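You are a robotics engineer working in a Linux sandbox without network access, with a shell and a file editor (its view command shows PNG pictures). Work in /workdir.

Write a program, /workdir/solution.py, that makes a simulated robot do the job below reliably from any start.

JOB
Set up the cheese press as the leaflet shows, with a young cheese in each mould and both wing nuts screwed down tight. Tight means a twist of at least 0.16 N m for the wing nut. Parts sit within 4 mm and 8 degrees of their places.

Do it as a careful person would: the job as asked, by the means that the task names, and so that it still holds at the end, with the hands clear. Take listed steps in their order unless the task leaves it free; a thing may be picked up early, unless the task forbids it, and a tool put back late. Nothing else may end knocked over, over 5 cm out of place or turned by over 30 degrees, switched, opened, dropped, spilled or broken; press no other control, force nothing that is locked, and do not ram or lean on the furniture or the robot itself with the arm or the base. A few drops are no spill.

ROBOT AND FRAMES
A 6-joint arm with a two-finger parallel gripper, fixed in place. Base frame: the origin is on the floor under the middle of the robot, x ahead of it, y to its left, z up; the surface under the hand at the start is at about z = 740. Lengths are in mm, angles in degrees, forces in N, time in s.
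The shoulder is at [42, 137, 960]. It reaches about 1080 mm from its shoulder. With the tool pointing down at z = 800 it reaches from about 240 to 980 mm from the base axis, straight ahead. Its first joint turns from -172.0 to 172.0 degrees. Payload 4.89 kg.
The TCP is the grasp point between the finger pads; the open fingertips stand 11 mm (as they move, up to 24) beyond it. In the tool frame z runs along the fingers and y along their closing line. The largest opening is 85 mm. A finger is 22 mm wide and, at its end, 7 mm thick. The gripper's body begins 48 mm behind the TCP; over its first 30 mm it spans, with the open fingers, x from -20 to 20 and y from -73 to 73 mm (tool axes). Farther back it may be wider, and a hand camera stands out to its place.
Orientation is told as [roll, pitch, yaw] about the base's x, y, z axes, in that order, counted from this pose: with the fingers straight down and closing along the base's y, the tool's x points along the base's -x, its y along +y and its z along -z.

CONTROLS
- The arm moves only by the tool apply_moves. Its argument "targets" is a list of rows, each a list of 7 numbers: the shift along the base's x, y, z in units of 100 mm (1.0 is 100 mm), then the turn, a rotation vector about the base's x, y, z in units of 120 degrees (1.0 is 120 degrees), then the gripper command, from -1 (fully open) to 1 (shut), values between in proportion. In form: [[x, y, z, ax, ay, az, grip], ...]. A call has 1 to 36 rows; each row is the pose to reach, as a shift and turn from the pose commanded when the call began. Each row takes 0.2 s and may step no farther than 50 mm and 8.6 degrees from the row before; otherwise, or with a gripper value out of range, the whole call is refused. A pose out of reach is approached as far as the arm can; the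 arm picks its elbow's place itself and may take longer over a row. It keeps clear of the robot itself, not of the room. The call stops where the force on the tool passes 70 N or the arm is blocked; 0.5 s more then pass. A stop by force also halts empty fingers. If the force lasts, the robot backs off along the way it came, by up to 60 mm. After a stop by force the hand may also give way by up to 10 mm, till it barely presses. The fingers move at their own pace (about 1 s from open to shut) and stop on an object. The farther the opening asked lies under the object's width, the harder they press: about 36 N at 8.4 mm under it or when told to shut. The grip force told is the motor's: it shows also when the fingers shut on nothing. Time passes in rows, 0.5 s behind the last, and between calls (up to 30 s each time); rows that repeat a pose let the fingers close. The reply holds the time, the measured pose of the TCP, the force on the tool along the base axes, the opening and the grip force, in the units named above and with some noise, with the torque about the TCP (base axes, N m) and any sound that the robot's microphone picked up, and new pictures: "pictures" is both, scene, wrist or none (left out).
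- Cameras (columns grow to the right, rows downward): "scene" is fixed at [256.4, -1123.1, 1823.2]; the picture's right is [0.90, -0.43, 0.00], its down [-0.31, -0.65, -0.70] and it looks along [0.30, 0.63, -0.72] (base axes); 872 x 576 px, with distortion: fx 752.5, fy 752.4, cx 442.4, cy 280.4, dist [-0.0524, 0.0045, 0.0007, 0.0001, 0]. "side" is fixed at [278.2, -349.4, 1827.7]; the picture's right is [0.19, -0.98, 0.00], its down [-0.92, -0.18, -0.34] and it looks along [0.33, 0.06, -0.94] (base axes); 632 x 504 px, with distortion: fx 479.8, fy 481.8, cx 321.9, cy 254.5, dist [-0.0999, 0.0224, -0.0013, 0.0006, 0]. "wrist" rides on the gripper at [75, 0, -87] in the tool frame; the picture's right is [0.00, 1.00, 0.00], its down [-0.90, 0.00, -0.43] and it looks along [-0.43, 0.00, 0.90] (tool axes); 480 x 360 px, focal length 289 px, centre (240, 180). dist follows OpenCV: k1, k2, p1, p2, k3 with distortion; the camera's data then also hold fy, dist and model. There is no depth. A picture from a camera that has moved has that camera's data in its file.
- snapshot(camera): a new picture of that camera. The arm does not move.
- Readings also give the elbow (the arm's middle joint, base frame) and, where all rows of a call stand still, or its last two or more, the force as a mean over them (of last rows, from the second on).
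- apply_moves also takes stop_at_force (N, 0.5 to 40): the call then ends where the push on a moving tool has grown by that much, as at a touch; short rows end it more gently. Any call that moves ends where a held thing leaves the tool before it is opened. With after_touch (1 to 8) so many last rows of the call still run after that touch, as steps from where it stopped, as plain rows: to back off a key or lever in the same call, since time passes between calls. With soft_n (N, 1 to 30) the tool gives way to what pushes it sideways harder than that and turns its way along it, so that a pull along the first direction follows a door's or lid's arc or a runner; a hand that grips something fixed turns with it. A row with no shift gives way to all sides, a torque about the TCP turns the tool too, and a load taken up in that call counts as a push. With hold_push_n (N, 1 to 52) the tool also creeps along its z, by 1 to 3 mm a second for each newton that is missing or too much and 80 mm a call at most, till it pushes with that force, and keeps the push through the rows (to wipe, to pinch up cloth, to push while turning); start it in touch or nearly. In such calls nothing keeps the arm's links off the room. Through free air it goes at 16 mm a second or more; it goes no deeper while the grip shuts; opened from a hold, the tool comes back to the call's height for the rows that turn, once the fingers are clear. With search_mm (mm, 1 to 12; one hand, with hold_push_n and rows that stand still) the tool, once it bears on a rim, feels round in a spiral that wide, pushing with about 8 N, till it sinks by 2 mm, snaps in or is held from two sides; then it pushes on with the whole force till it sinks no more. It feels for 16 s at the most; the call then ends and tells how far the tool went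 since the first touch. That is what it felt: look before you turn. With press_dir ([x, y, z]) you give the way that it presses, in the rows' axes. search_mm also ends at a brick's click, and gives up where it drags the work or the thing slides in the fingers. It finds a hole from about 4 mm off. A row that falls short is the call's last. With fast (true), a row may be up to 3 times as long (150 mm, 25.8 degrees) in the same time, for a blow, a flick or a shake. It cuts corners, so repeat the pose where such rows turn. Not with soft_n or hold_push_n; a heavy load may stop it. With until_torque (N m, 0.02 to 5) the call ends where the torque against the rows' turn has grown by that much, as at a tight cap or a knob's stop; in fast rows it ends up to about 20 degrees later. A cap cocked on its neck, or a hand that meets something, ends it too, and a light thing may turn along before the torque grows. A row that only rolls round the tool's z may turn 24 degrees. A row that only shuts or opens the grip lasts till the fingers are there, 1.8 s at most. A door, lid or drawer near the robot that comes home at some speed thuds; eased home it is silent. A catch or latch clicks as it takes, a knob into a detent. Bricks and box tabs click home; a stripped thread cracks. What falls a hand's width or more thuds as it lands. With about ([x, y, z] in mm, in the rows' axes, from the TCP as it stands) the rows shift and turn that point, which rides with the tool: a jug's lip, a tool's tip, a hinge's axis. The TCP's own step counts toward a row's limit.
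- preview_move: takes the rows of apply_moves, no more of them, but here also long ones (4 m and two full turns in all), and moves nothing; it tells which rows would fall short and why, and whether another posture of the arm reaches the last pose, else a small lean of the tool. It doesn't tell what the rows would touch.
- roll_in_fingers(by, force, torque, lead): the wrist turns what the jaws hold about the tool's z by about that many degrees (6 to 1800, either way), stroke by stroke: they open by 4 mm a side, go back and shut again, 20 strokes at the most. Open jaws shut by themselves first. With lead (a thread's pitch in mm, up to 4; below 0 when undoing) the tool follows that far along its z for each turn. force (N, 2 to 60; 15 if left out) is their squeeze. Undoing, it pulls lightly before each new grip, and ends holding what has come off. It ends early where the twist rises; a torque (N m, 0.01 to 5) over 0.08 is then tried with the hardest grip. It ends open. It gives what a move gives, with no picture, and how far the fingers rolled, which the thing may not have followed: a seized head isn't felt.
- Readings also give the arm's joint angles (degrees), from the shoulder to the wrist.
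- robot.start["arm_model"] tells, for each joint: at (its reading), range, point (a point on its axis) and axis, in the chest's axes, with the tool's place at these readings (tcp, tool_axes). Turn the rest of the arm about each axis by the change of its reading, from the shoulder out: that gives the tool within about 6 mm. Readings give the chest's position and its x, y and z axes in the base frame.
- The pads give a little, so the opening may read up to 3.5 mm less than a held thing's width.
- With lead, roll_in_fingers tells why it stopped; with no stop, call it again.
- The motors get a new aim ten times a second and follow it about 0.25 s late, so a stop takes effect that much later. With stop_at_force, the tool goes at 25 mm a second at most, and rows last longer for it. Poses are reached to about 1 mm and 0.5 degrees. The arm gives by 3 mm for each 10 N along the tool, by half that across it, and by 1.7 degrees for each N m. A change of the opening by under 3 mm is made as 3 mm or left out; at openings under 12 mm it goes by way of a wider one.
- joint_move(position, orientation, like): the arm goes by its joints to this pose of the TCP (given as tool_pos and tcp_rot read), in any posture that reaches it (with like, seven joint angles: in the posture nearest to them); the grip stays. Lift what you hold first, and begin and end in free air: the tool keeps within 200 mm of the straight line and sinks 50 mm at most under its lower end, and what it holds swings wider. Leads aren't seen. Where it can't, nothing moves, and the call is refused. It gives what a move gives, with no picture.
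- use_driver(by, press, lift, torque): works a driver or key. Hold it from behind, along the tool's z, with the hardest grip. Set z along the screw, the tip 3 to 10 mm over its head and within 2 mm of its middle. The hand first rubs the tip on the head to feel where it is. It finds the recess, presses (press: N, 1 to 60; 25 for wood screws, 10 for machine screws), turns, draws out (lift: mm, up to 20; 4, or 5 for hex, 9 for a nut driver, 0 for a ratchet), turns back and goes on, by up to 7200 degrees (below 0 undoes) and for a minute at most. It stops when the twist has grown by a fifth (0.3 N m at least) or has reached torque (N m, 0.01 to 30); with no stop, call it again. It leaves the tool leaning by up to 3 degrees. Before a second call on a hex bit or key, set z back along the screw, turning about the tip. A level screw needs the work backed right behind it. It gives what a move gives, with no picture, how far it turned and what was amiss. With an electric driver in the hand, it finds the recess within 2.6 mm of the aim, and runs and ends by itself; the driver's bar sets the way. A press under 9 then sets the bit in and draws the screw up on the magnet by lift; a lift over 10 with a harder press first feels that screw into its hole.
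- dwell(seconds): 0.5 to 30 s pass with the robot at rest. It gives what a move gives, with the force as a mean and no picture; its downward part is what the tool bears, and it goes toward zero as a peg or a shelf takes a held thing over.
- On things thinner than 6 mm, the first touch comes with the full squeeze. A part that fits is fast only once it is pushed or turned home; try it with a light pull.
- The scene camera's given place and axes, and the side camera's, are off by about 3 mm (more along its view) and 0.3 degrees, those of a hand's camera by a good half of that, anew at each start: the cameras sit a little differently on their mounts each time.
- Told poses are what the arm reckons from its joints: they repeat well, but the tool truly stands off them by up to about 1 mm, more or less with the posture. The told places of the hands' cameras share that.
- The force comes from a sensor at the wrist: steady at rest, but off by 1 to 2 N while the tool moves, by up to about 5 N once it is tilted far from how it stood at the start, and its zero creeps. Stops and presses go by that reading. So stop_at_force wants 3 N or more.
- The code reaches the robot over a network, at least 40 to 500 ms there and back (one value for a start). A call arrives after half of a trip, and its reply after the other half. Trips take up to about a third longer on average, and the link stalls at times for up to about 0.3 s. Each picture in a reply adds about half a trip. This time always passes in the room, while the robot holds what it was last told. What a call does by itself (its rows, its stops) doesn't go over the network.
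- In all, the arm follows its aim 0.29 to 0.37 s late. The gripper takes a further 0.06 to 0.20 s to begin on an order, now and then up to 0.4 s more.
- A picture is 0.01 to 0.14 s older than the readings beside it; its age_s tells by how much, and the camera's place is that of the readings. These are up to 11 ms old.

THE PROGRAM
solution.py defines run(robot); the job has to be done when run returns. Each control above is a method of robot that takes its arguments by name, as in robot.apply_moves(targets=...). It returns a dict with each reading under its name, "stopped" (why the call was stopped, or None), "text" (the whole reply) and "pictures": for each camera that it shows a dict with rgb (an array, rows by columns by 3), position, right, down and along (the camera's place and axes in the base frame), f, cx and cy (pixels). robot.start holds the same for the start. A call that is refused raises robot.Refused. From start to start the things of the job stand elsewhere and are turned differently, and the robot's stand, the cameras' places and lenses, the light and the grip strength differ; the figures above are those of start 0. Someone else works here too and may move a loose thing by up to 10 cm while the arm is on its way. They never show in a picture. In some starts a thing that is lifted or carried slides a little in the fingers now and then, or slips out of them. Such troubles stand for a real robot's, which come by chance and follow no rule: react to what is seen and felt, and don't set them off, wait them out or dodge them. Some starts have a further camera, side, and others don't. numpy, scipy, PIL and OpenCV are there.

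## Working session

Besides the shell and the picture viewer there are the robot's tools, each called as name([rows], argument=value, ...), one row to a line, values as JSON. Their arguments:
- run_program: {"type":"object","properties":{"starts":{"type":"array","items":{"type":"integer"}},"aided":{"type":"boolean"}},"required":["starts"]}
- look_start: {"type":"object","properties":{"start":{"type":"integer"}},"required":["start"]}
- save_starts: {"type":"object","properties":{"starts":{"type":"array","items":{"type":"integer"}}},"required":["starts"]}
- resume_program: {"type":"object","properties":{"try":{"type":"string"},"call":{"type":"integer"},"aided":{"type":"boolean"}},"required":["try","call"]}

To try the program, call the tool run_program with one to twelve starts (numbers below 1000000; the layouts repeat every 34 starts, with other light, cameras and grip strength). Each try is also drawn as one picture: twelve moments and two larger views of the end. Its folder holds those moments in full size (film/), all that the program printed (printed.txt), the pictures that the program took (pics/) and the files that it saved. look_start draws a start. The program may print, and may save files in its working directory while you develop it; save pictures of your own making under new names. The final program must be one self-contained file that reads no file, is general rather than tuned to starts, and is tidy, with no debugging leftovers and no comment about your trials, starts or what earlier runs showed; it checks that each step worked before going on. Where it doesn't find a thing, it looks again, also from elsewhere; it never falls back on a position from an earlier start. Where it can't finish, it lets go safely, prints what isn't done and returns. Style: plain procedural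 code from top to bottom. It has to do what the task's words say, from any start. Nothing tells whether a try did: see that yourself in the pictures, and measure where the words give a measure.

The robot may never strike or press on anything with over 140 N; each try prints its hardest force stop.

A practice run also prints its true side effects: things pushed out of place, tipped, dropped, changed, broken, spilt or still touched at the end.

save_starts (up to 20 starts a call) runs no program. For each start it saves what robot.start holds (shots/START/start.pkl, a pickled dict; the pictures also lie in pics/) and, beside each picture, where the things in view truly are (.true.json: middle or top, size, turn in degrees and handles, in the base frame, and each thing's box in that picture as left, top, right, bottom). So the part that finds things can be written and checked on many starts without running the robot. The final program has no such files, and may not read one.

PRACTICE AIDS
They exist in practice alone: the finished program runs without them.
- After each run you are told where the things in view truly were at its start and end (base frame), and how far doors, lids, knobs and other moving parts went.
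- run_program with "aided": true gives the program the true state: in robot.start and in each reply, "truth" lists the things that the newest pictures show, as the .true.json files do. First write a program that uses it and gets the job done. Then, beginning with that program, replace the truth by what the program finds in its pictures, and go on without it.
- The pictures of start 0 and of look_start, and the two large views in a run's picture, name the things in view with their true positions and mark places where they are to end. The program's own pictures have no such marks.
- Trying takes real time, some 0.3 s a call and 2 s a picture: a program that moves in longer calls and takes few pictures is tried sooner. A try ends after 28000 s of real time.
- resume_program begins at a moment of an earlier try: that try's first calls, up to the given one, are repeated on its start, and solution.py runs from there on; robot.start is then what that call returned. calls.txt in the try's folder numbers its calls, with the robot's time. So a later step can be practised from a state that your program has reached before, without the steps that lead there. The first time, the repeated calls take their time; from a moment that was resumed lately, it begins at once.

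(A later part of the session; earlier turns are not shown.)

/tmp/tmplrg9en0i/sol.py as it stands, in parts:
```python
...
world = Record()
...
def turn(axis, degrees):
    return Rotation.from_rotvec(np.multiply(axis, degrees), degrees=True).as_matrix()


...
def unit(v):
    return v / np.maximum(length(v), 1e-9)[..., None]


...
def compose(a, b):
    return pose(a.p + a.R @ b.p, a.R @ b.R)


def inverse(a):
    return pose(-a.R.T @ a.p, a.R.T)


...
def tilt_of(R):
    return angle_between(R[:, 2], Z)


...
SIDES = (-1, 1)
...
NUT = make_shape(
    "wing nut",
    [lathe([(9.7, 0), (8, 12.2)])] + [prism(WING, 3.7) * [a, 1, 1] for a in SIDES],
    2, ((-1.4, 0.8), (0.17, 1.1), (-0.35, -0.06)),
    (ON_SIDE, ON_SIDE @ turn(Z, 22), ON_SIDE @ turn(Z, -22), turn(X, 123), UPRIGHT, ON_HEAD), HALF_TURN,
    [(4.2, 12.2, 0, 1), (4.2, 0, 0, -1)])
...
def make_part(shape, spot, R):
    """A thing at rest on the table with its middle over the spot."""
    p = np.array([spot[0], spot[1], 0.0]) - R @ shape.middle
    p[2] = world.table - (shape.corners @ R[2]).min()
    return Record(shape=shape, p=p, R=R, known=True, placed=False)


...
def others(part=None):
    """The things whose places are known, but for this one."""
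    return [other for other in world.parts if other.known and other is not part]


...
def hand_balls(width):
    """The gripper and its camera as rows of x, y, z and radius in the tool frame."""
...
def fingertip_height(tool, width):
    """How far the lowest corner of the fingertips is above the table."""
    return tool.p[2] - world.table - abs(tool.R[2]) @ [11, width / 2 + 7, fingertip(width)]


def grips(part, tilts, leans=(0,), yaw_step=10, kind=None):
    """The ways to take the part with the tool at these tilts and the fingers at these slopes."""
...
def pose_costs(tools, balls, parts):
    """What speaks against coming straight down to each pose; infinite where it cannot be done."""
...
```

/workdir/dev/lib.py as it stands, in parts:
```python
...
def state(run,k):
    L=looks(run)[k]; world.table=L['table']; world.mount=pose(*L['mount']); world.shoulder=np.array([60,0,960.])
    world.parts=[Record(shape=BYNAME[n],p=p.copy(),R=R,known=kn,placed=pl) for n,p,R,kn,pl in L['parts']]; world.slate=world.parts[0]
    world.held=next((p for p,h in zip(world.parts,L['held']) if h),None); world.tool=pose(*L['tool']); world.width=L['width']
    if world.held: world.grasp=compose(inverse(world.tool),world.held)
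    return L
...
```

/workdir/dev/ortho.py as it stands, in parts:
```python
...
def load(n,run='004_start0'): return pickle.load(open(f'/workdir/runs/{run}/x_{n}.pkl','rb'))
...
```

```bash
cd /workdir; ls; ls dev; cat dev/build.sh dev/debug.py dev/drop.py dev/ed.py dev/lib.py dev/t29.py
```

```text
dev
pics
runs
shots
solution.py
src
src_022
src_024
src_026
start0
base.py
build.sh
c0.pkl
chk.py
col.py
colours.pkl
debug.py
drop.py
e1.py
e2.py
e3.py
e4.py
e5.py
e6.py
e7.py
e8.py
ed.py
exp1.py
exp2.py
exp3.py
exp4.py
fit1.pkl
fit13.pkl
fit17.pkl
fit18.pkl
fit2.pkl
fit20.pkl
fit22.pkl
fit28.pkl
fit30.pkl
fit4.pkl
fit8.pkl
fit9.pkl
leaflets.pkl
lg.sh
lib.py
m0.png
m1.txt
m12.png
m18.png
m2.txt
m24.png
m30.png
m6.png
meas.py
meas2.py
mock.py
mont.py
ortho.py
probe.py
probe2.py
reach.py
scan.sh
summ.py
t1.py
t10.py
t11.py
t12.py
t13.py
t14.py
t15.py
t16.py
t17.py
t18.py
t19.py
t2.py
t20.py
t21.py
t22.py
t23.py
t24.py
t25.py
t26.py
t27.py
t28.py
t29.py
t3.py
t4.py
t5.py
t6.py
t7.py
t8.py
t9.py
tile.py
v.png
v2.png
#!/bin/bash
cd /workdir; cat src/[a-y]_*.py > solution.py; [ "$1" = d ] && cat dev/debug.py >> solution.py; [ -n "$2" ] && cat "$2" >> solution.py; python3 -m pyflakes solution.py 2>/dev/null; python3 -c "import ast;ast.parse(open('solution.py').read())"; wc -l solution.py


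# ================================================================ development only
import pickle as _pk, time as _time, traceback as _tb
_D = Record(log=None, looks=[], truth=None, calls=0, t0=_time.process_time())
def _say(*a):
    if _D.log is None: _D.log = open("log.txt", "w")
    _D.log.write(" ".join(map(str, a)) + "\n"); _D.log.flush()
def _r(v, n=1): return np.round(np.asarray(v, float), n).tolist()
def _true(part):
    c = [t for t in (_D.truth or []) if t["name"].split()[-1] == part.shape.name.split()[-1]]
    if not c: return ""
    t = min(c, key=lambda t: length(np.array(t["centre"]) - middle(part)))
    e = f"err {_r(middle(part) - t['centre'])} tilt {angle_between(part.R[:, 2], Z):.1f}/{t['tilt']}"
    if not part.shape.round: e += f" dyaw {(heading(part.R[:, 0]) - t['yaw'] + 90) % 180 - 90:.1f}"
    return e
class _Spy:
    def __init__(s, r): s.r, s.start, s.Refused = r, r.start, r.Refused
    def __getattr__(s, name):
        def call(**k):
            r = getattr(s.r, name)(**k); _D.calls += 1
            if name == "snapshot":
                _D.truth = r.get("truth")
                _D.looks.append(dict(call=_D.calls, tool=(world.tool.p, world.tool.R), width=world.width, truth=_D.truth, table=world.table,
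                    mount=(world.mount.p, world.mount.R), held=[p is world.held for p in world.parts], f=r["pictures"]["wrist"]["f"],
                    parts=[(p.shape.name, p.p.copy(), p.R, p.known, p.placed) for p in world.parts]))
                _pk.dump(_D.looks, open("looks.pkl", "wb")); _say(f"    {_D.calls} LOOK {len(_D.looks) - 1}")
            else:
                extra = [l for l in r["text"].split("\n") if l.split(":")[0] not in ("time_s", "tool_pos", "tcp_rot", "contact_force", "mean force", "torque", "opening", "finger_force", "joint angles", "elbow", "chest position", "chest axes", "joints allow a turn about the tool's z of", "truth")]
                _say(f"    {_D.calls} t{r['time_s']} n{len(k.get('targets', []))}", *[f"{a[:5]}={b}" for a, b in k.items() if a != "targets"], r["tool_pos"], r["tcp_rot"], "F", r["contact_force"], "T", r["torque"][2], "w", r["opening"], r["finger_force"], " | ".join(extra)[:230])
            return r
        return call
def _wrap(name, show):
    f = globals()[name]
    def g(*a, **k):
        out = f(*a, **k); _say(" ", name, show(out, *a, **k)); return out
    globals()[name] = g
def _trace(name):
    f = globals()[name]
    def g(*a, **k):
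        _say(name, *[x.shape.name if hasattr(x, "known") else f"tilt{x.tilt} c{x.cost:.0f}" if hasattr(x, "tilt") else "" for x in a], f"cpu {_time.process_time() - _D.t0:.0f}")
        try: return f(*a, **k)
        except RuntimeError as e:
            _say("!!", name, e); raise
    globals()[name] = g
_fit, _detect = fit, detect
def fit(part, views, leeway, *a, **k):
    m, R = middle(part), part.R; s = _fit(part, views, leeway, *a, **k)
    if any(part is p for p in world.parts):
        _say(f"  fit {part.shape.name} v{len(views)} {list(leeway)} s={s:.2f} moved {_r(middle(part) - m)} {_r(rotvec(part.R @ R.T))} at {_r(part.p)}", _true(part))
    return s
_wrap("detect", lambda out, shape, *a, **k: f"{shape.name} {[(_r(p.p), round(heading(p.R[:, 0])), round(angle_between(p.R[:, 2], Z))) for p in out]}")
_wrap("gauge_rods", lambda out: f"mount {_r(world.mount.p, 2)} {_r(rotvec(world.mount.R), 2)} table {world.table:.1f} wall {world.wall:.0f}")
_wrap("check_grasp", lambda out, v: f"support {support(world.held, [v]):.2f}/{world.grasp_support:.2f} grasp {_r(world.grasp.p)} {_true(world.held)}")
_wrap("check_base", lambda out, b, v: f"slate support {support(world.slate, [v], 1):.2f}")
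_wrap("lower", lambda out, *a, **k: f"short {out:.1f}")
_wrap("start_thread", lambda out: out)
_wrap("cheese_shows", lambda out, *a: out)
for _n in "drag_clear level_wings put_in take put_down insert screw_down recover search_table find_everything feel_height check_seated".split(): _trace(_n)
_run = run
def run(robot):
    try: _run(_Spy(robot))
    except Exception:
        print(_tb.format_exc()[-900:])
    print(f"sim {world.reading['time_s']} cpu {_time.process_time() - _D.t0:.0f}")

# ---- practice harness: lets the carried part go over the press, to try the recovery
_F = Record(armed=False, step=-1, seen=[], rng=None, first=0)
_put_in2, _send2, _insert2, _recover2 = put_in, send, insert, recover
def put_in(part, base, offset):
    if _F.rng is None:
        seed = int(abs(world.slate.p[:2]).sum() * 1000) % 100000
        _F.rng = np.random.default_rng(seed); _F.first = int(_F.rng.choice([0, 1, 1, 3, 3, 5, 5, 7, 8, 8, 10, 10]))
    if not any(p is part for p in _F.seen):
        _F.seen.append(part); _F.step += 1; _F.todo = _F.step >= _F.first
    return _put_in2(part, base, offset)
def insert(*a):
    _F.armed, _F.todo = _F.todo, False
    try: return _insert2(*a)
    finally: _F.armed = False
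def send(steps, **options):
    if _F.armed and world.held and not options and len(steps) > 5:
        P = np.array([middle(world.held) + s for s, _ in steps]); L = (P - world.slate.p) @ world.slate.R
        over = np.flatnonzero((abs(L[:, 0]) < 150) & (abs(L[:, 1]) < 75) & (np.arange(len(P)) > 2))
        if len(over):
            k = int(_F.rng.choice(over[:5])); _F.armed = False
            g = lambda w: 1 - 2 * min(w, OPEN) / OPEN
            rows = [[*map(float, (*s / 100, *r / 120, g(world.opening if i < k else world.width + 12)))] for i, (s, r) in enumerate(steps[:k + 2])]
            note(world.robot.apply_moves(targets=rows)); world.aim = world.tool
            note(world.robot.dwell(seconds=3))
            print(f"DROP {world.held.shape.name} step {_F.step} call {_D.calls} at {_r(L[k], 0)}")
            _F.report = world.held.shape.name
            return False
    return _send2(steps, **options)
def recover():
    try: _recover2()
    finally:
        if getattr(_F, "report", None):
            T = [t for t in (_D.truth or []) if t["name"].split()[-1] == _F.report.split()[-1]]
            print("  truth", [(_r((np.array(t["centre"]) - world.slate.p) @ world.slate.R, 0), t["tilt"]) for t in T], "missing", [p.shape.name for p in missing()])
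            _F.report = None
def insist(action, *arguments):
    for world.mishaps in range(4):
        try:
            if world.mishaps:
                recover()
            return action(*arguments)
        except RuntimeError as error:
            print(f"T: {error}.")
            if not getattr(_F, "report", None) and any(p.shape is not LEAFLET for p in missing()) and world.mishaps: break
    raise RuntimeError("stop")
def screw_down(nut): pass
def sub(f,*pairs):
    f='/workdir/'+f; s=open(f).read()
    for a,b in zip(pairs[::2],pairs[1::2]):
        assert s.count(a)==1,(f,a,s.count(a)); s=s.replace(a,b)
    open(f,'w').write(s)
def func(f,name,new):
    """replace a whole top-level function"""
    import re
    f='/workdir/'+f; s=open(f).read(); a=s.index(f'def {name}(')
    m=re.search(r'\n\n\n(?=\S)',s[a:]); b=a+m.start() if m else len(s.rstrip())
    s=s[:a]+new.strip('\n')+s[b:] if new.strip() else s[:a]+s[b:].lstrip('\n')
    open(f,'w').write(s)
import sys,glob,pickle,json,time,numpy as np,cv2,types
np.set_printoptions(precision=2,suppress=True,linewidth=200)
src=''.join(open(f).read() for f in sorted(glob.glob('/workdir/src/[a-y]_*.py')))
import os,tempfile; _d=tempfile.mkdtemp(); open(_d+'/sol.py','w').write(src)
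sys.path.insert(0,_d); sys.path.insert(0,'/workdir/dev')
from sol import *
import sol
from reach import truth
SH={'slate':SLATE,'leaflet':LEAFLET,'tray':TRAY,'bar':BAR,'mould':MOULD,'cheese':CHEESE,'follower':FOLLOWER,'spring':SPRING,'nut':NUT}
def reset():
    world.table=740.; world.parts=[]; world.wood=None; world.held=None; world.mishaps=0; world.chance=np.random.default_rng(0)
    world.mount=pose([75,0,-87],np.array([[0,1,0],[-.9026,0,-.4305],[-.4305,0,.9026]]).T)
def lv(f):
    w=pickle.load(open(f,'rb')); return make_view(w,pose(w['tool_pos'],w['R']),w['opening'])
def tparts(T):
    out=[]
    for t in T:
        s=SH[t['name'].split()[-1]]; out.append(make_part(s,t['centre'],turn(Z,t['yaw']+90*(s is LEAFLET))@turn(X,t['tilt'])))
    return out
def draw(view,parts,zoom=None,size=480):
    im=np.ascontiguousarray(view.rgb[:,:,::-1]).astype(np.uint8); A=np.array([[2,0,.5],[0,2,.5]],float); sz=(960,720)
    if zoom is not None:
        uv=project(view,zoom.p+zoom.shape.corners@zoom.R.T); uv=np.clip(uv,0,[480,360]); m=(uv.min(0)+uv.max(0))/2; h=(uv.max(0)-uv.min(0)).max()/2+10; s=size/2/h
        A=np.array([[s,0,size/2-m[0]*s],[0,s,size/2-m[1]*s]]); sz=(size,size)
    im=cv2.warpAffine(im,A,sz,flags=cv2.INTER_CUBIC)
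    for p in parts:
        for m in edge_matches(p,[view],2):
            uv=m.target-m.normals*m.offset[:,None]
            for q,ok in zip(uv*A[0,0]+A[:,2],m.found&(abs(m.offset)<1.1)):
                cv2.circle(im,(int(round(q[0])),int(round(q[1]))),1,(0,255,0) if ok else (0,0,255),-1)
    return im
def sheet(ims,k,f='/workdir/dev/v.png'):
    ims=list(ims)
    while len(ims)%k: ims.append(ims[0]*0)
    cv2.imwrite(f,np.vstack([np.hstack(ims[i:i+k]) for i in range(0,len(ims),k)]))
def tparts(T):
    out=[]
    for t in T:
        s=SH[t['name'].split()[-1]]; out.append(make_part(s,t['centre'],turn(Z,t['yaw']+90*(s is LEAFLET))@turn(X,t['tilt'])))
    return out
def survey_views(s,pat='x_s?.pkl'):
    V=[lv(f) for f in sorted(glob.glob(f'/workdir/runs/009_start{s}/'+pat))]
    return V
STARTS=[1,2,4,8,9,13,17,18,20,22,28,30]
def fitted(s):
    P,m=pickle.load(open(f'/workdir/dev/fit{s}.pkl','rb')); return [Record(shape=[x for x in SH.values() if x.name==n][0],p=p,R=R,placed=False,known=True) for n,p,R in P],m
BYNAME={s.name:s for s in SHAPES}
_L={}
def looks(run):
    if run not in _L: _L[run]=pickle.load(open(f'/workdir/runs/{run}/looks.pkl','rb'))
    return _L[run]
def state(run,k):
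    L=looks(run)[k]; world.table=L['table']; world.mount=pose(*L['mount']); world.shoulder=np.array([60,0,960.])
    world.parts=[Record(shape=BYNAME[n],p=p.copy(),R=R,known=kn,placed=pl) for n,p,R,kn,pl in L['parts']]; world.slate=world.parts[0]
    world.held=next((p for p,h in zip(world.parts,L['held']) if h),None); world.tool=pose(*L['tool']); world.width=L['width']
    if world.held: world.grasp=compose(inverse(world.tool),world.held)
    return L
def rview(run,k):
    L=looks(run)[k]; F=sorted(glob.glob(f'/workdir/runs/{run}/pics/*_wrist.png'))[1:]
    return make_view(dict(rgb=cv2.imread(F[k])[:,:,::-1],f=L['f'],cx=240,cy=180),pose(*L['tool']),L['width'])
def label(im,t): cv2.putText(im,str(t),(4,16),0,.55,(0,255,255),2); return im
from lib import *
def stat(m,v,mouth):
    disc=np.vstack([circle(r,70*mouth) for r in (5,10,14,18,21,24)])
    uv=project(v,m.p+disc@m.R.T)[None]
    ok=sample(v.clear,uv)[0]>.99
    g=np.log(sample(v.rgb,uv)[0].mean(1)+12)[ok]
    if ok.mean()<.9: return None
    A=np.c_[disc[ok,:2],np.ones(ok.sum())]; res=g-A@np.linalg.lstsq(A,g,rcond=None)[0]
    return g.std(),res.std(),np.exp(g.mean())-12
out=[]
runs=[d.split('/')[-1] for d in sorted(glob.glob('/workdir/runs/02[2-7]_start*')) if os.path.exists(d+'/looks.pkl')]
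for run in runs:
    Ls=looks(run); txt=open(f'/workdir/runs/{run}/log.txt').read().split('\n')
    for i,l in enumerate(txt):
        if 'LOOK' in l and i+1<len(txt) and txt[i+1].startswith('  fit mould v1 [4.0, 4.0'):
            k=int(l.split()[-1])
            if k+1>=len(Ls): continue
            state(run,k); v=rview(run,k); 
            import re
            at=np.array(eval(re.search(r'at (\[.*?\])',txt[i+1]).group(1)))
            if float(re.search(r's=([\d.]+)',txt[i+1]).group(1))<.5: continue
            m=min((p for p in world.parts if p.shape is MOULD),key=lambda p:length(p.p-at)); m.p=at
            T=[t for t in (Ls[k]['truth'] or []) if 'mould' in t['name']]
            tt=min(T,key=lambda t:length(np.array(t['centre'])-middle(m)))['tilt'] if T else -1
            side=unit(camera(v).p-middle(m))@m.R[:,2]; s=stat(m,v,side>0)
            out.append((run,k,tt,round(side,2),s))
up=np.array([o[4] for o in out if o[2] in(0,-1) and o[4]]); print(len(up),len([o for o in out if o[4] is None]),np.percentile(up,[0,2,10,50,100],axis=0).round(3).tolist())
for o in sorted([o for o in out if o[2] in(0,-1) and o[4]],key=lambda o:o[4][1])[:5]: print(o[:4],np.round(o[4],3).tolist())
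print()
for o in out:
    if o[2] not in(0,-1): print(o[:4],o[4] and np.round(o[4],3).tolist())
```

```bash
cd /workdir; cat dev/mock.py; cat dev/lg.sh dev/scan.sh; ls runs 2>/dev/null | tail -20
```

```text
from lib import *
class Rob:
    class Refused(Exception): pass
    def __init__(s,n):
        s.start=pickle.load(open(f'/workdir/shots/{n}/start.pkl','rb')); s.p=np.array(s.start['tool_pos'],float); s.R=Rotation.from_euler('xyz',s.start['tcp_rot'],degrees=True).as_matrix()@TOOL_DOWN; s.t=0; s.w=85; s.pics=0; s.calls=0
    def rd(s,stop=None):
        w=max(s.w,world.grip.width if s.w<world.grip.width<80 else 0)
        return dict(tool_pos=s.p,tcp_rot=Rotation.from_matrix(s.R@TOOL_DOWN).as_euler('xyz',degrees=True),opening=w,finger_force=5,stopped=stop,contact_force=[0,0,0],torque=[0,0,0])
    def dwell(s,seconds): s.t+=seconds; return s.rd()
    def apply_moves(s,targets,**k):
        T=np.array(targets); assert len(T)<=36; q,Q=s.p,s.R
        for r in T:
            p=s.p+r[:3]*100; R=turn(r[3:6]*120,1)@s.R; a=rotvec(R@Q.T)
            assert length(p-q)<=50,length(p-q)
            assert length(a)<=8.6 or (length(a)<=24 and abs(unit(a)@R[:,2])>.99),length(a)
            assert arm_at(stance(pose(p,R))[None]).reached[0],(p,np.degrees(stance(pose(p,R))[3:]))
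            q,Q=p,R
        s.p,s.R=q,Q; s.w=(1-T[-1,6])*42.5; s.t+=.2*len(T)+.7; s.calls+=1
        return s.rd()
def mock(n):
    r=Rob(n); T=truth(n); log=[]
    def fe():
        P=tparts(T)
        LF=pickle.load(open('/workdir/dev/leaflets.pkl','rb'))
        if n%34 in LF:
            P=[p for p in P if p.shape is not LEAFLET]+[Record(shape=LEAFLET,p=np.array([*LF[n%34][0][:2],740.]),R=LF[n%34][1],known=True,placed=False)]
        if not any(p.shape is LEAFLET for p in P):
            P.append(make_part(LEAFLET,[max(887,P[0].p[0]+270),P[0].p[1]-370],turn(Z,-8)))
            while distance_to([P[-1]],np.vstack(solid_corners(P[:-1])),50).min()<15: P[-1].p[0]+=10
        for w in world.parts:
            k=[i for i,p in enumerate(P) if p.shape is w.shape][0]; set_pose(w,P.pop(k)); w.known=True
        sol.survey(0)
        world.wall=max(np.vstack(solid_corners(others()))[:,0].max()+25,max(p.p[0] for p in others())+110)
        world.area=ConvexHull([p.p[:2] for p in others() if p.shape is not LEAFLET]).equations
    def look(): r.pics+=1; return None
    def cs(part,base,off):
        part.p=seat_point(part,base,off)[0]; part.placed=True
    def ins(action,*a):
        t=time.time()
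        try: action(*a)
        except RuntimeError as e:
            if action is sol.feel_height and 'felt' in str(e): return
            log.append(f'!!{action.__name__} {a[0].shape.name if a else ""}: {e}'); world.held=None
        if time.time()-t>8: log.append(f'[{time.time()-t:.0f}s]')
    def dc(part,touch):
        log.append(f'DRAG {part.shape.name} {touch.shift.round()} c{touch.cost:.0f}'); sol.aim_at(part,touch); part.p=part.p+touch.shift
    def tk(part,grip):
        if grip and (grip.tilt or grip.cost or clearance(stance(grip.tool)[None],hand_balls(grip.opening),others(part))[0]<5): log.append(f'{part.shape.name[-4:]}:{grip.tilt}L{np.degrees(np.arcsin(abs(grip.tool.R[2,1]))):.0f}>{tilt_of(grip.release):.0f}/w{grip.width:.0f}/c{grip.cost:.0f}/g{clearance(stance(grip.tool)[None],hand_balls(grip.opening),others(part))[0]:.0f}')
        TK(part,grip)
    world.survey=[]; sol.check_grasp=lambda v:None; sol.drag_clear=dc; sol.see_grasp=lambda *a:setattr(world,'grasp',compose(inverse(world.tool),world.held)) or 1; sol.find_everything=fe; sol.look=look; sol.fit=lambda *a,**k:1; sol.support=lambda *a,**k:1; sol.check_seated=cs; sol.insist=ins; sol.take=tk
    sol.start_thread=lambda: sol.spin(-240,20); sol.screw_down=lambda n:None; sol.print=lambda *a:None
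    t=time.time(); sol.run(r); print(n,f'sim {r.t:.0f}s calls {r.calls} pics {r.pics} cpu {time.time()-t:.0f}',' '.join(log),flush=True)
def why(st,b,parts):
    a=arm_at(st[None]); c=np.vstack([a.balls[0],st[:3]+b[:,:3]@a.R[0].T]); r=np.r_[a.radii,b[:,3]]
    if not a.reached[0]: return f'unreached bend {a.bend[0]:.0f} {np.degrees(st[3:]).round()}'
    L=[(c[:,2]-740-r+15*(r<8),'table'),(world.wall-c[:,0]-r,'wall')]+[(distance_to([o],c,90)-r,o.shape.name) for o in parts]
    d,n=min(L,key=lambda l:l[0].min()); return f'{d.min():.0f} {n} ball{d.argmin()}'
PP=sol.plan_path
def pp(start,goal,balls,parts):
    c=PP(start,goal,balls,parts)
    if c is None and os.environ.get('V'):
        a,b=stance(start),stance(goal); print('  from',a[:3].round(),np.degrees(a[3:]).round(),why(a,balls,parts),'to',b[:3].round(),np.degrees(b[3:]).round(),why(b,balls,parts))
        for h in 740+np.array([150,210,270,340,440]):
            cs=[a,raised(a,h),raised(b,h),b]; path=np.vstack([np.linspace(c,d,20) for c,d in zip(cs,cs[1:])]); g=clearance(path,balls,parts); k=g.argmin(); print('     ',h,k,path[k,:3].round(),why(path[k],balls,parts))
        os.environ['V']=os.environ['V'][1:]
    return c
import os
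sol.plan_path=pp
TK=sol.take
for n in map(int,sys.argv[1:]): mock(n)
#!/bin/bash
# compact log: lg.sh RUN FROM_PATTERN N [SKIP]
f=/workdir/runs/$1/log.txt; n=$(grep -n -E "$2" $f | sed -n "${4:-1}p" | cut -d: -f1)
tail -n +$((n-${5:-0})) $f | head -${3:-40} | sed -E -e 's/\[4.0, 4.0, 0, [0-9], 0, [0-9]\]/T/' -e 's/: the force on the tool changed.*//' -e 's/-0\.0/0/g' -e 's/\b0\.0\b/0/g' -e 's/, /,/g' | cut -c1-${W:-210}
#!/bin/bash
# unusual reply texts and the largest forces of a batch
for f in /workdir/runs/$1_*/log.txt; do
 echo -n "$(basename $(dirname $f)) maxF $(grep -oE ' F \[[^]]*\]' $f | tr -d 'F[],' | awk '{m=sqrt($1*$1+$2*$2+$3*$3); if(m>M)M=m} END{printf "%.0f",M}') "
 grep -E '^ +[0-9]+ t' $f | sed -E 's/.* w [-0-9.]+ [-0-9.]+ ?//' | tr '|' '\n' | sed -E 's/^ +//; s/ +$//; s/-?[0-9]+(\.[0-9]+)?/N/g' | grep -vE '^$|force on the tool changed|torque against|mean' | cut -c1-60 | sort | uniq -c | awk '{$1=$1; printf "[%s] ", $0}'; echo
done
026_start188
026_start191
026_start192
026_start195
026_start199
026_start200
026_start201
026_start203
027_start10
027_start12
027_start14
027_start15
027_start2
027_start20
027_start24
027_start26
027_start32
027_start4
027_start5
027_start7
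```

```bash
cd /workdir/dev; export OMP_NUM_THREADS=1; timeout 500 python3 t29.py
```

```text
157 4 [[0.004, 0.004, 64.643], [0.307, 0.21, 66.777], [0.382, 0.246, 75.145], [0.473, 0.322, 93.223], [0.639, 0.511, 251.44]]
('027_start14', 56, -1, np.float64(0.98)) [0.004, 0.004, 251.44]
('027_start14', 57, -1, np.float64(0.93)) [0.01, 0.008, 246.347]
('027_start14', 40, 0, np.float64(0.98)) [0.186, 0.167, 135.332]
('022_start84', 40, 0, np.float64(0.93)) [0.32, 0.209, 115.373]
('026_start183', 69, -1, np.float64(0.92)) [0.358, 0.211, 123.461]

('027_start14', 36, 90, np.float64(0.78)) [0.383, 0.141, 116.261]
('027_start14', 52, 90, np.float64(0.78)) [0.071, 0.025, 163.614]
('027_start5', 36, 90, np.float64(0.66)) [0.074, 0.04, 145.544]
('027_start5', 44, 180, np.float64(0.93)) [0.014, 0.007, 221.988]
```

```bash
cd /workdir; for d in runs/027_*; do echo == $d; cat $d/printed.txt | cut -c1-200 | head -20; done
```

```text
== runs/027_start10
T: the tray has shifted.
DROP spring step 8 call 251 at [-36.0, 28.0, 220.0]
T: the spring has left the fingers.
  truth [([-69.0, 15.0, 163.0], 0), ([-188.0, 222.0, 17.0], 0)] missing []
T: the top of the spring was not felt.
T: the spring is not where it was.
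T: the spring is not where it was.
Gave up: stop. Not done: slip a spring over a rod; start a wing nut on a rod; screw a wing nut down tight.
sim 714.9 cpu 55
== runs/027_start12
T: the fingers met something at the tray.
DROP wing nut step 10 call 271 at [46.0, 61.0, 190.0]
T: the wing nut has left the fingers.
  truth [([-50.0, 203.0, 9.0], 90), ([-277.0, -43.0, 11.0], 0)] missing []
DROP wing nut step 11 call 348 at [-80.0, -21.0, 251.0]
T: the wing nut has left the fingers.
  truth [([-117.0, -0.0, 197.0], 0), ([-84.0, -170.0, 9.0], 118)] missing []
The press is set up.
sim 914.5 cpu 43
== runs/027_start14
DROP mould step 1 call 95 at [-81.0, 32.0, 241.0]
T: the mould has left the fingers.
  truth [([248.0, 152.0, 35.0], 0), ([-109.0, 209.0, 30.0], 90)] missing []
DROP mould step 2 call 145 at [113.0, 51.0, 271.0]
T: the mould has left the fingers.
  truth [([279.0, 67.0, 30.0], 90), ([-45.0, 0.0, 65.0], 0)] missing []
T: the cheese has left the fingers.
DROP cheese step 3 call 216 at [92.0, -5.0, 245.0]
T: the cheese has left the fingers.
  truth [([179.0, -35.0, 26.0], 84), ([-460.0, 47.0, 20.0], 0)] missing []
DROP cheese step 4 call 270 at [-123.0, 16.0, 245.0]
T: the cheese has left the fingers.
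  truth [([-44.0, 0.0, 54.0], 180), ([-222.0, 146.0, 20.0], 0)] missing []
T: the cheese does not go in.
T: the cheese does not go in.
T: the cheese does not go in.
Gave up: stop. Not done: put a cheese in a mould; set a follower on a cheese; measure the rods; lay the bar on the followers; slip a spring over a rod; start a wing nut on a rod; screw a wing nut down
sim 700.6 cpu 38
== runs/027_start15
DROP wing nut step 10 call 271 at [-116.0, -0.0, 224.0]
T: the wing nut has left the fingers.
  truth [([106.0, 131.0, 11.0], 0), ([-257.0, -101.0, 12.0], 180)] missing []
T: no free place for the wing nut.
T: no free place for the wing nut.
T: no free place for the wing nut.
Gave up: stop. Not done: start a wing nut on a rod; screw a wing nut down tight.
sim 721.1 cpu 162
== runs/027_start2
T: the cheese has left the fingers.
DROP spring step 8 call 238 at [-116.0, -0.0, 229.0]
T: the spring has left the fingers.
  truth [([180.0, 90.0, 16.0], 0), ([-115.0, -0.0, 162.0], 0)] missing []
T: the spring is not where it was.
T: the spring is not where it was.
T: the spring is not where it was.
Gave up: stop. Not done: slip a spring over a rod; start a wing nut on a rod; screw a wing nut down tight.
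sim 569.0 cpu 43
== runs/027_start20
DROP follower step 5 call 173 at [-54.0, 10.0, 178.0]
T: the follower has left the fingers.
  truth [([-176.0, 14.0, 21.0], 105), ([-332.0, 175.0, 28.0], 0)] missing []
T: the follower is not where it was.
DROP follower step 6 call 240 at [-68.0, 53.0, 208.0]
T: the follower has left the fingers.
  truth [([-45.0, 2.0, 103.0], 0), ([172.0, 212.0, 20.0], 105)] missing []
DROP bar step 7 call 307 at [-13.0, -50.0, 223.0]
T: the bar has left the fingers.
  truth [([-22.0, -154.0, 8.0], 180)] missing []
DROP spring step 8 call 345 at [141.0, 44.0, 198.0]
T: the spring has left the fingers.
  truth [([153.0, 45.0, 17.0], 0), ([-315.0, 107.0, 16.0], 0)] missing []
DROP spring step 9 call 395 at [-143.0, 64.0, 168.0]
T: the spring has left the fingers.
  truth [([-116.0, 1.0, 162.0], 0), ([-159.0, 69.0, 16.0], 0)] missing []
T: the spring has left the fingers.
Gave up: stop. Not done: slip a spring over a rod; start a wing nut on a rod; screw a wing nut down tight.
sim 832.9 cpu 51
== runs/027_start24
DROP wing nut step 10 call 250 at [-128.0, 1.0, 222.0]
T: the wing nut has left the fingers.
  truth [([175.0, 140.0, 12.0], 0), ([-250.0, -8.0, 9.0], 124)] missing []
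T: the wing nut was not gripped.
DROP wing nut step 11 call 344 at [140.0, 60.0, 209.0]
T: the wing nut has left the fingers.
  truth [([290.0, 172.0, 9.0], 124), ([-116.0, 0.0, 198.0], 0)] missing []
The press is set up.
sim 842.8 cpu 42
== runs/027_start26
DROP follower step 5 call 180 at [-30.0, 1.0, 238.0]
T: the follower has left the fingers.
  truth [([-32.0, -93.0, 32.0], 76), ([-247.0, -21.0, 28.0], 0)] missing ['follower']
T: the follower does not sit in its place.
Gave up: stop. Not done: set a follower on a cheese; measure the rods; lay the bar on the followers; slip a spring over a rod; start a wing nut on a rod; screw a wing nut down tight.
sim 480.6 cpu 48
== runs/027_start32
DROP cheese step 3 call 143 at [105.0, 52.0, 244.0]
T: the cheese has left the fingers.
  truth [([173.0, 136.0, 20.0], 180), ([-159.0, 141.0, 20.0], 0)] missing []
DROP cheese step 4 call 182 at [-90.0, 56.0, 185.0]
T: the arm was held up (None).
  truth [([44.0, -1.0, 54.0], 180), ([-63.0, 179.0, 20.0], 0)] missing []
DROP follower step 5 call 224 at [40.0, -13.0, 153.0]
T: the follower has left the fingers.
  truth [([418.0, 21.0, 28.0], 0), ([132.0, -160.0, 20.0], 105)] missing []
DROP follower step 6 call 290 at [42.0, 9.0, 238.0]
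T: the follower has left the fingers.
  truth [([19.0, 337.0, 20.0], 105), ([44.0, -1.0, 102.0], 0)] missing []
T: the follower is not where it was.
DROP bar step 7 call 396 at [-6.0, -36.0, 222.0]
T: the bar has left the fingers.
  truth [([-12.0, -171.0, 8.0], 0)] missing []
DROP spring step 8 call 434 at [-130.0, -2.0, 226.0]
T: the spring has left the fingers.
  truth [([324.0, 85.0, 16.0], 0), ([-238.0, 51.0, 9.0], 90)] missing []
T: the spring is not where it was.
== runs/027_start4
T: the wing nut has shifted.
T: the wing nut has rolled over.
DROP bar step 7 call 318 at [-62.0, -47.0, 221.0]
T: the bar has left the fingers.
  truth [([-68.0, -147.0, 8.0], 180)] missing []
DROP spring step 8 call 356 at [-116.0, 0.0, 229.0]
T: the spring has left the fingers.
  truth [([73.0, -132.0, 16.0], 0), ([-355.0, -143.0, 9.0], 90)] missing []
T: the fingers met something at the spring.
T: the spring has shifted.
DROP spring step 9 call 455 at [105.0, -33.0, 226.0]
T: the spring has left the fingers.
  truth [([97.0, -56.0, 42.0], 0), ([-117.0, 2.0, 162.0], 0)] missing []
T: the spring is not where it was.
T: no room to grip the spring.
T: no way to grip the spring.
Gave up: stop. Not done: slip a spring over a rod; start a wing nut on a rod; screw a wing nut down tight.
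sim 1091.7 cpu 127
== runs/027_start5
T: the mould has left the fingers.
T: the mould is not where it was.
T: the mould has left the fingers.
Gave up: stop. Not done: stand a mould in the tray; put a cheese in a mould; set a follower on a cheese; measure the rods; lay the bar on the followers; slip a spring over a rod; start a wing nut on a
sim 305.1 cpu 25
== runs/027_start7
DROP cheese step 3 call 128 at [-85.0, -1.0, 245.0]
T: the cheese has left the fingers.
  truth [([306.0, -40.0, 20.0], 0), ([-228.0, 249.0, 26.0], 96)] missing []
DROP cheese step 4 call 200 at [59.0, -3.0, 245.0]
T: the cheese has left the fingers.
  truth [([83.0, 2.0, 118.0], 19), ([-45.0, 0.0, 54.0], 180)] missing ['cheese']
T: the cheese does not sit in its place.
Gave up: stop. Not done: put a cheese in a mould; set a follower on a cheese; measure the rods; lay the bar on the followers; slip a spring over a rod; start a wing nut on a rod; screw a wing nut down
sim 506.7 cpu 53
```

```bash
cd /workdir; for s in 2 4 10; do echo == $s; grep -n -E "detect spring|!!|^recover|fit spring|LOOK" runs/027_start$s/log.txt | tail -42 | cut -c1-170 | head -30; done
```

```text
== 2
494:    263 LOOK 90
495:  fit spring v1 [4.0, 4.0, 0, 0, 0, 8] s=0.31 moved [-1.8, -6.6, 0.0] [0.0, -0.0, -1.8] at [389.9, -409.6, 750.4] err [-338.1, -555.0, -151.6] tilt 90.0/0
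496:  fit spring v1 [4.0, 4.0, 0, 0, 0, 8] s=0.13 moved [1.4, -1.4, 0.0] [0.0, 0.0, -1.3] at [393.1, -404.5, 750.4] err [-334.9, -549.8, -151.6] tilt 90.0/0
497:  fit spring v1 [4.0, 4.0, 0, 0, 0, 8] s=0.31 moved [-1.8, -6.6, 0.0] [0.0, -0.0, -1.8] at [389.9, -409.6, 750.4] err [-338.1, -555.0, -151.6] tilt 90.0/0
498:  fit spring v1 [4.0, 4.0, 0, 0, 0, 8] s=0.13 moved [1.4, -1.4, 0.0] [0.0, 0.0, -1.3] at [393.1, -404.5, 750.4] err [-334.9, -549.8, -151.6] tilt 90.0/0
499:!! take the spring is not where it was
500:!! put_in the spring is not where it was
501:recover cpu 35
506:    268 LOOK 91
508:    270 LOOK 92
510:    272 LOOK 93
511:  fit spring v3 [4.0, 4.0, 0, 0, 0, 8] s=0.20 moved [-0.2, -3.6, 0.0] [0.0, 0.0, 0.3] at [391.5, -407.2, 750.4] err [-336.5, -552.0, -151.6] tilt 90.0/0
512:  detect spring [([251.9, -175.2, 750.4], 90, 90)]
518:    276 LOOK 94
519:  fit spring v1 [4.0, 4.0, 0, 0, 0, 8] s=0.13 moved [2.4, 3.5, 0.0] [0.0, 0.0, 4.6] at [254.4, -173.1, 750.4] err [-473.7, -316.7, -151.6] tilt 90.0/0
520:  fit spring v1 [4.0, 4.0, 0, 0, 0, 8] s=0.01 moved [-0.1, -0.0, 0.0] [0.0, -0.0, 0.0] at [251.8, -175.3, 750.4] err [-476.2, -320.1, -151.6] tilt 90.0/0
521:  fit spring v1 [4.0, 4.0, 0, 0, 0, 8] s=0.13 moved [2.4, 3.5, 0.0] [0.0, -0.0, 4.6] at [254.4, -173.1, 750.4] err [-473.7, -316.7, -151.6] tilt 90.0/0
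522:  fit spring v1 [4.0, 4.0, 0, 0, 0, 8] s=0.01 moved [-0.1, -0.0, 0.0] [0.0, 0.0, 0.0] at [251.8, -175.3, 750.4] err [-476.2, -320.1, -151.6] tilt 90.0/0
523:!! take the spring is not where it was
524:!! put_in the spring is not where it was
525:recover cpu 37
530:    281 LOOK 95
532:    283 LOOK 96
534:    285 LOOK 97
535:  fit spring v3 [4.0, 4.0, 0, 0, 0, 8] s=0.25 moved [1.0, 0.6, 0.0] [0.0, 0.0, -0.4] at [252.9, -174.5, 750.4] err [-475.1, -319.5, -151.6] tilt 90.0/0
536:  detect spring []
539:    287 LOOK 98
541:    289 LOOK 99
543:    291 LOOK 100
545:    293 LOOK 101
== 4
924:  fit spring v1 [1.5, 1.5, 1.5, 1, 1, 0] s=0.88 moved [-0.7, -1.2, -0.5] [0.1, -0.0, 0.0] at [662.2, 172.0, 885.3] err [1.2, -0.0, -0.7] tilt 0.1/0
928:    447 LOOK 146
929:  fit spring v1 [4.0, 4.0, 0, 0, 0, 0] s=0.93 moved [-0.2, -0.3, 0.0] [0.0, 0.0, 0.0] at [796.4, 361.5, 739.8] err [0.4, 0.5, -0.2] tilt 0.0/0
930:  fit spring v1 [4.0, 4.0, 0, 0, 0, 0] s=0.93 moved [-0.2, -0.3, 0.0] [0.0, 0.0, 0.0] at [796.4, 361.5, 739.8] err [0.4, 0.5, -0.2] tilt 0.0/0
934:    450 LOOK 147
935:  fit spring v1 [1.5, 1.5, 0, 0, 0, 0] s=0.89 moved [0.1, 0.1, 0.0] [0.0, 0.0, 0.0] at [796.6, 361.7, 739.8] err [0.6, 0.7, -0.2] tilt 0.0/0
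937:    452 LOOK 148
938:  fit spring v1 [1, 0.5, 0.1, 0.3, 0.3, 1] s=0.87 moved [0.2, -0.1, 0.0] [0.0, 0.0, 0.0] at [797.0, 361.4, 739.8] err [0.9, 0.4, -0.2] tilt 0.1/0
943:!! insert the spring has left the fingers
944:!! put_in the spring has left the fingers
945:recover cpu 51
950:    460 LOOK 149
952:    462 LOOK 150
954:    464 LOOK 151
956:  detect spring [([724.3, 396.6, 739.8], 0, 0)]
960:    466 LOOK 152
962:    468 LOOK 153
964:    470 LOOK 154
966:    472 LOOK 155
968:    474 LOOK 156
970:    476 LOOK 157
977:    479 LOOK 158
978:  fit spring v1 [4.0, 4.0, 0, 0, 0, 0] s=0.46 moved [-2.3, -3.1, 0.0] [0.0, 0.0, 0.0] at [722.0, 393.5, 739.8] err [2.0, 7.5, -26.2] tilt 0.0/0
979:  fit spring v1 [4.0, 4.0, 0, 0, 0, 0] s=0.34 moved [0.1, 0.2, 0.0] [0.0, 0.0, 0.0] at [724.4, 396.8, 739.8] err [4.4, 10.8, -26.2] tilt 0.0/0
980:!! take the spring is not where it was
981:!! put_in the spring is not where it was
982:recover cpu 81
987:    484 LOOK 159
989:    486 LOOK 160
991:    488 LOOK 161
== 10
534:    282 LOOK 95
536:    284 LOOK 96
538:    286 LOOK 97
539:  fit spring v3 [4.0, 4.0, 0, 0, 0, 8] s=0.34 moved [-1.2, 0.8, 0.0] [0.0, 0.0, -0.1] at [326.6, 957.0, 749.3] err [-319.6, 719.2, -152.7] tilt 90.0/0
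540:  detect spring []
543:    288 LOOK 98
545:    290 LOOK 99
547:    292 LOOK 100
549:    294 LOOK 101
551:    296 LOOK 102
553:    298 LOOK 103
554:  detect spring []
555:  detect spring [([354.9, -353.1, 749.3], 90, 90)]
561:    302 LOOK 104
562:  fit spring v1 [4.0, 4.0, 0, 0, 0, 8] s=0.24 moved [-0.6, -5.1, 0.0] [0.0, 0.0, 0.7] at [354.3, -358.4, 749.3] err [-95.7, -456.2, -6.7] tilt 90.0/0
563:  fit spring v1 [4.0, 4.0, 0, 0, 0, 8] s=0.12 moved [-0.6, 0.2, 0.0] [0.0, 0.0, -0.2] at [354.3, -352.9, 749.3] err [-95.7, -450.9, -6.7] tilt 90.0/0
564:  fit spring v1 [4.0, 4.0, 0, 0, 0, 8] s=0.24 moved [-0.6, -5.1, 0.0] [0.0, 0.0, 0.7] at [354.3, -358.4, 749.3] err [-95.7, -456.2, -6.7] tilt 90.0/0
565:  fit spring v1 [4.0, 4.0, 0, 0, 0, 8] s=0.12 moved [-0.6, 0.2, 0.0] [0.0, -0.0, -0.2] at [354.3, -352.9, 749.3] err [-95.7, -450.9, -6.7] tilt 90.0/0
566:!! take the spring is not where it was
567:!! put_in the spring is not where it was
568:recover cpu 50
573:    307 LOOK 105
575:    309 LOOK 106
577:    311 LOOK 107
578:  fit spring v3 [4.0, 4.0, 0, 0, 0, 8] s=0.19 moved [-2.5, -1.7, 0.0] [0.0, 0.0, -1.4] at [352.5, -354.4, 749.3] err [-97.5, -452.8, -6.7] tilt 90.0/0
579:  detect spring []
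582:    313 LOOK 108
584:    315 LOOK 109
586:    317 LOOK 110
588:    319 LOOK 111
```

```bash
cd /workdir/dev; export OMP_NUM_THREADS=1; cat > t30.py <<'E'
from lib import *
run='027_start15'; L=state(run,92); st=pickle.load(open('/workdir/shots/15/start.pkl','rb'))
world.shoulder=np.add(st["chest position"], st["arm_model"]["point"][0]); world.wall=1100; world.mishaps=0; world.chance=np.random.default_rng(0); world.aim=world.tool
world.held=None
for k in range(88,96):
    state(run,k); print(k,[(p.p.round(),round(tilt_of(p.R)),p.known) for p in world.parts if p.shape is NUT], world.held is not None)
state(run,93); world.shoulder=np.add(st["chest position"], st["arm_model"]["point"][0]);world.held=None
part=[p for p in world.parts if p.shape is NUT and tilt_of(p.R)>150][0]
for grip, target, side in product(grips(part, (-60, -45, -30, -15, 0, 15, 30, 35)), [90,123], SIDES):
    swing = turn(unit(grip.tool.R[:, 1] * [1, 1, 0]), side * (tilt_of(part.R) - target))
    place = make_part(part.shape, part.p, swing @ part.R)
    after = compose(place, compose(inverse(part), grip.tool))
    t=np.degrees(np.arctan2(-after.R[2, 0], -after.R[2, 2]))
    if -62<t<37 and grip.cost<30: print(grip.tilt,round(grip.cost),target,round(tilt_of(place.R)),round(fingertip_height(after, grip.width),1),round(t),pose_costs([grip.tool],hand_balls(grip.opening),others(part)).round())
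E
python3 t30.py
```

```text
88 [(array([747.,  16., 740.]), 0, True), (array([592., 424., 740.]), 0, True)] False
89 [(array([747.,  16., 740.]), 0, True), (array([592., 424., 740.]), 0, True)] True
90 [(array([721., 200., 953.]), 0, False), (array([592., 424., 740.]), 0, True)] False
91 [(array([721., 200., 953.]), 0, False), (array([592., 424., 740.]), 0, True)] False
92 [(array([721., 200., 953.]), 0, False), (array([592., 424., 740.]), 0, True)] False
93 [(array([820.,  56., 763.]), 180, True), (array([592., 424., 740.]), 0, True)] False
94 [(array([820.,  56., 763.]), 180, True), (array([592., 424., 740.]), 0, True)] False
95 [(array([820.,  56., 763.]), 180, True), (array([592., 424., 740.]), 0, True)] True
-60 24 90 90 -4.5 30 [10.]
-60 24 123 123 -0.8 -3 [10.]
-45 18 123 123 -2.9 12 [8.]
-30 12 123 123 -6.3 27 [8.]
0 0 123 123 -7.4 -57 [9.]
15 6 123 123 -7.3 -42 [9.]
30 12 90 90 -7.2 -60 [inf]
30 12 123 123 -6.3 -27 [inf]
35 14 90 90 -7.6 -55 [inf]
35 14 123 123 -5.8 -22 [inf]
-60 24 90 90 -4.5 30 [inf]
-60 24 123 123 -0.8 -3 [inf]
-45 18 123 123 -2.9 12 [inf]
-30 12 123 123 -6.3 27 [inf]
0 0 123 123 -7.4 -57 [13.]
15 6 123 123 -7.3 -42 [13.]
30 12 90 90 -7.2 -60 [13.]
30 12 123 123 -6.3 -27 [13.]
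35 14 90 90 -7.6 -55 [13.]
35 14 123 123 -5.8 -22 [13.]
0 22 123 123 -7.4 -57 [9.]
15 28 123 123 -7.3 -42 [9.]
0 22 123 123 -7.4 -57 [13.]
15 28 123 123 -7.3 -42 [13.]
0 22 123 123 -7.4 -57 [9.]
15 28 123 123 -7.3 -42 [9.]
0 22 123 123 -7.4 -57 [13.]
15 28 123 123 -7.3 -42 [13.]
```

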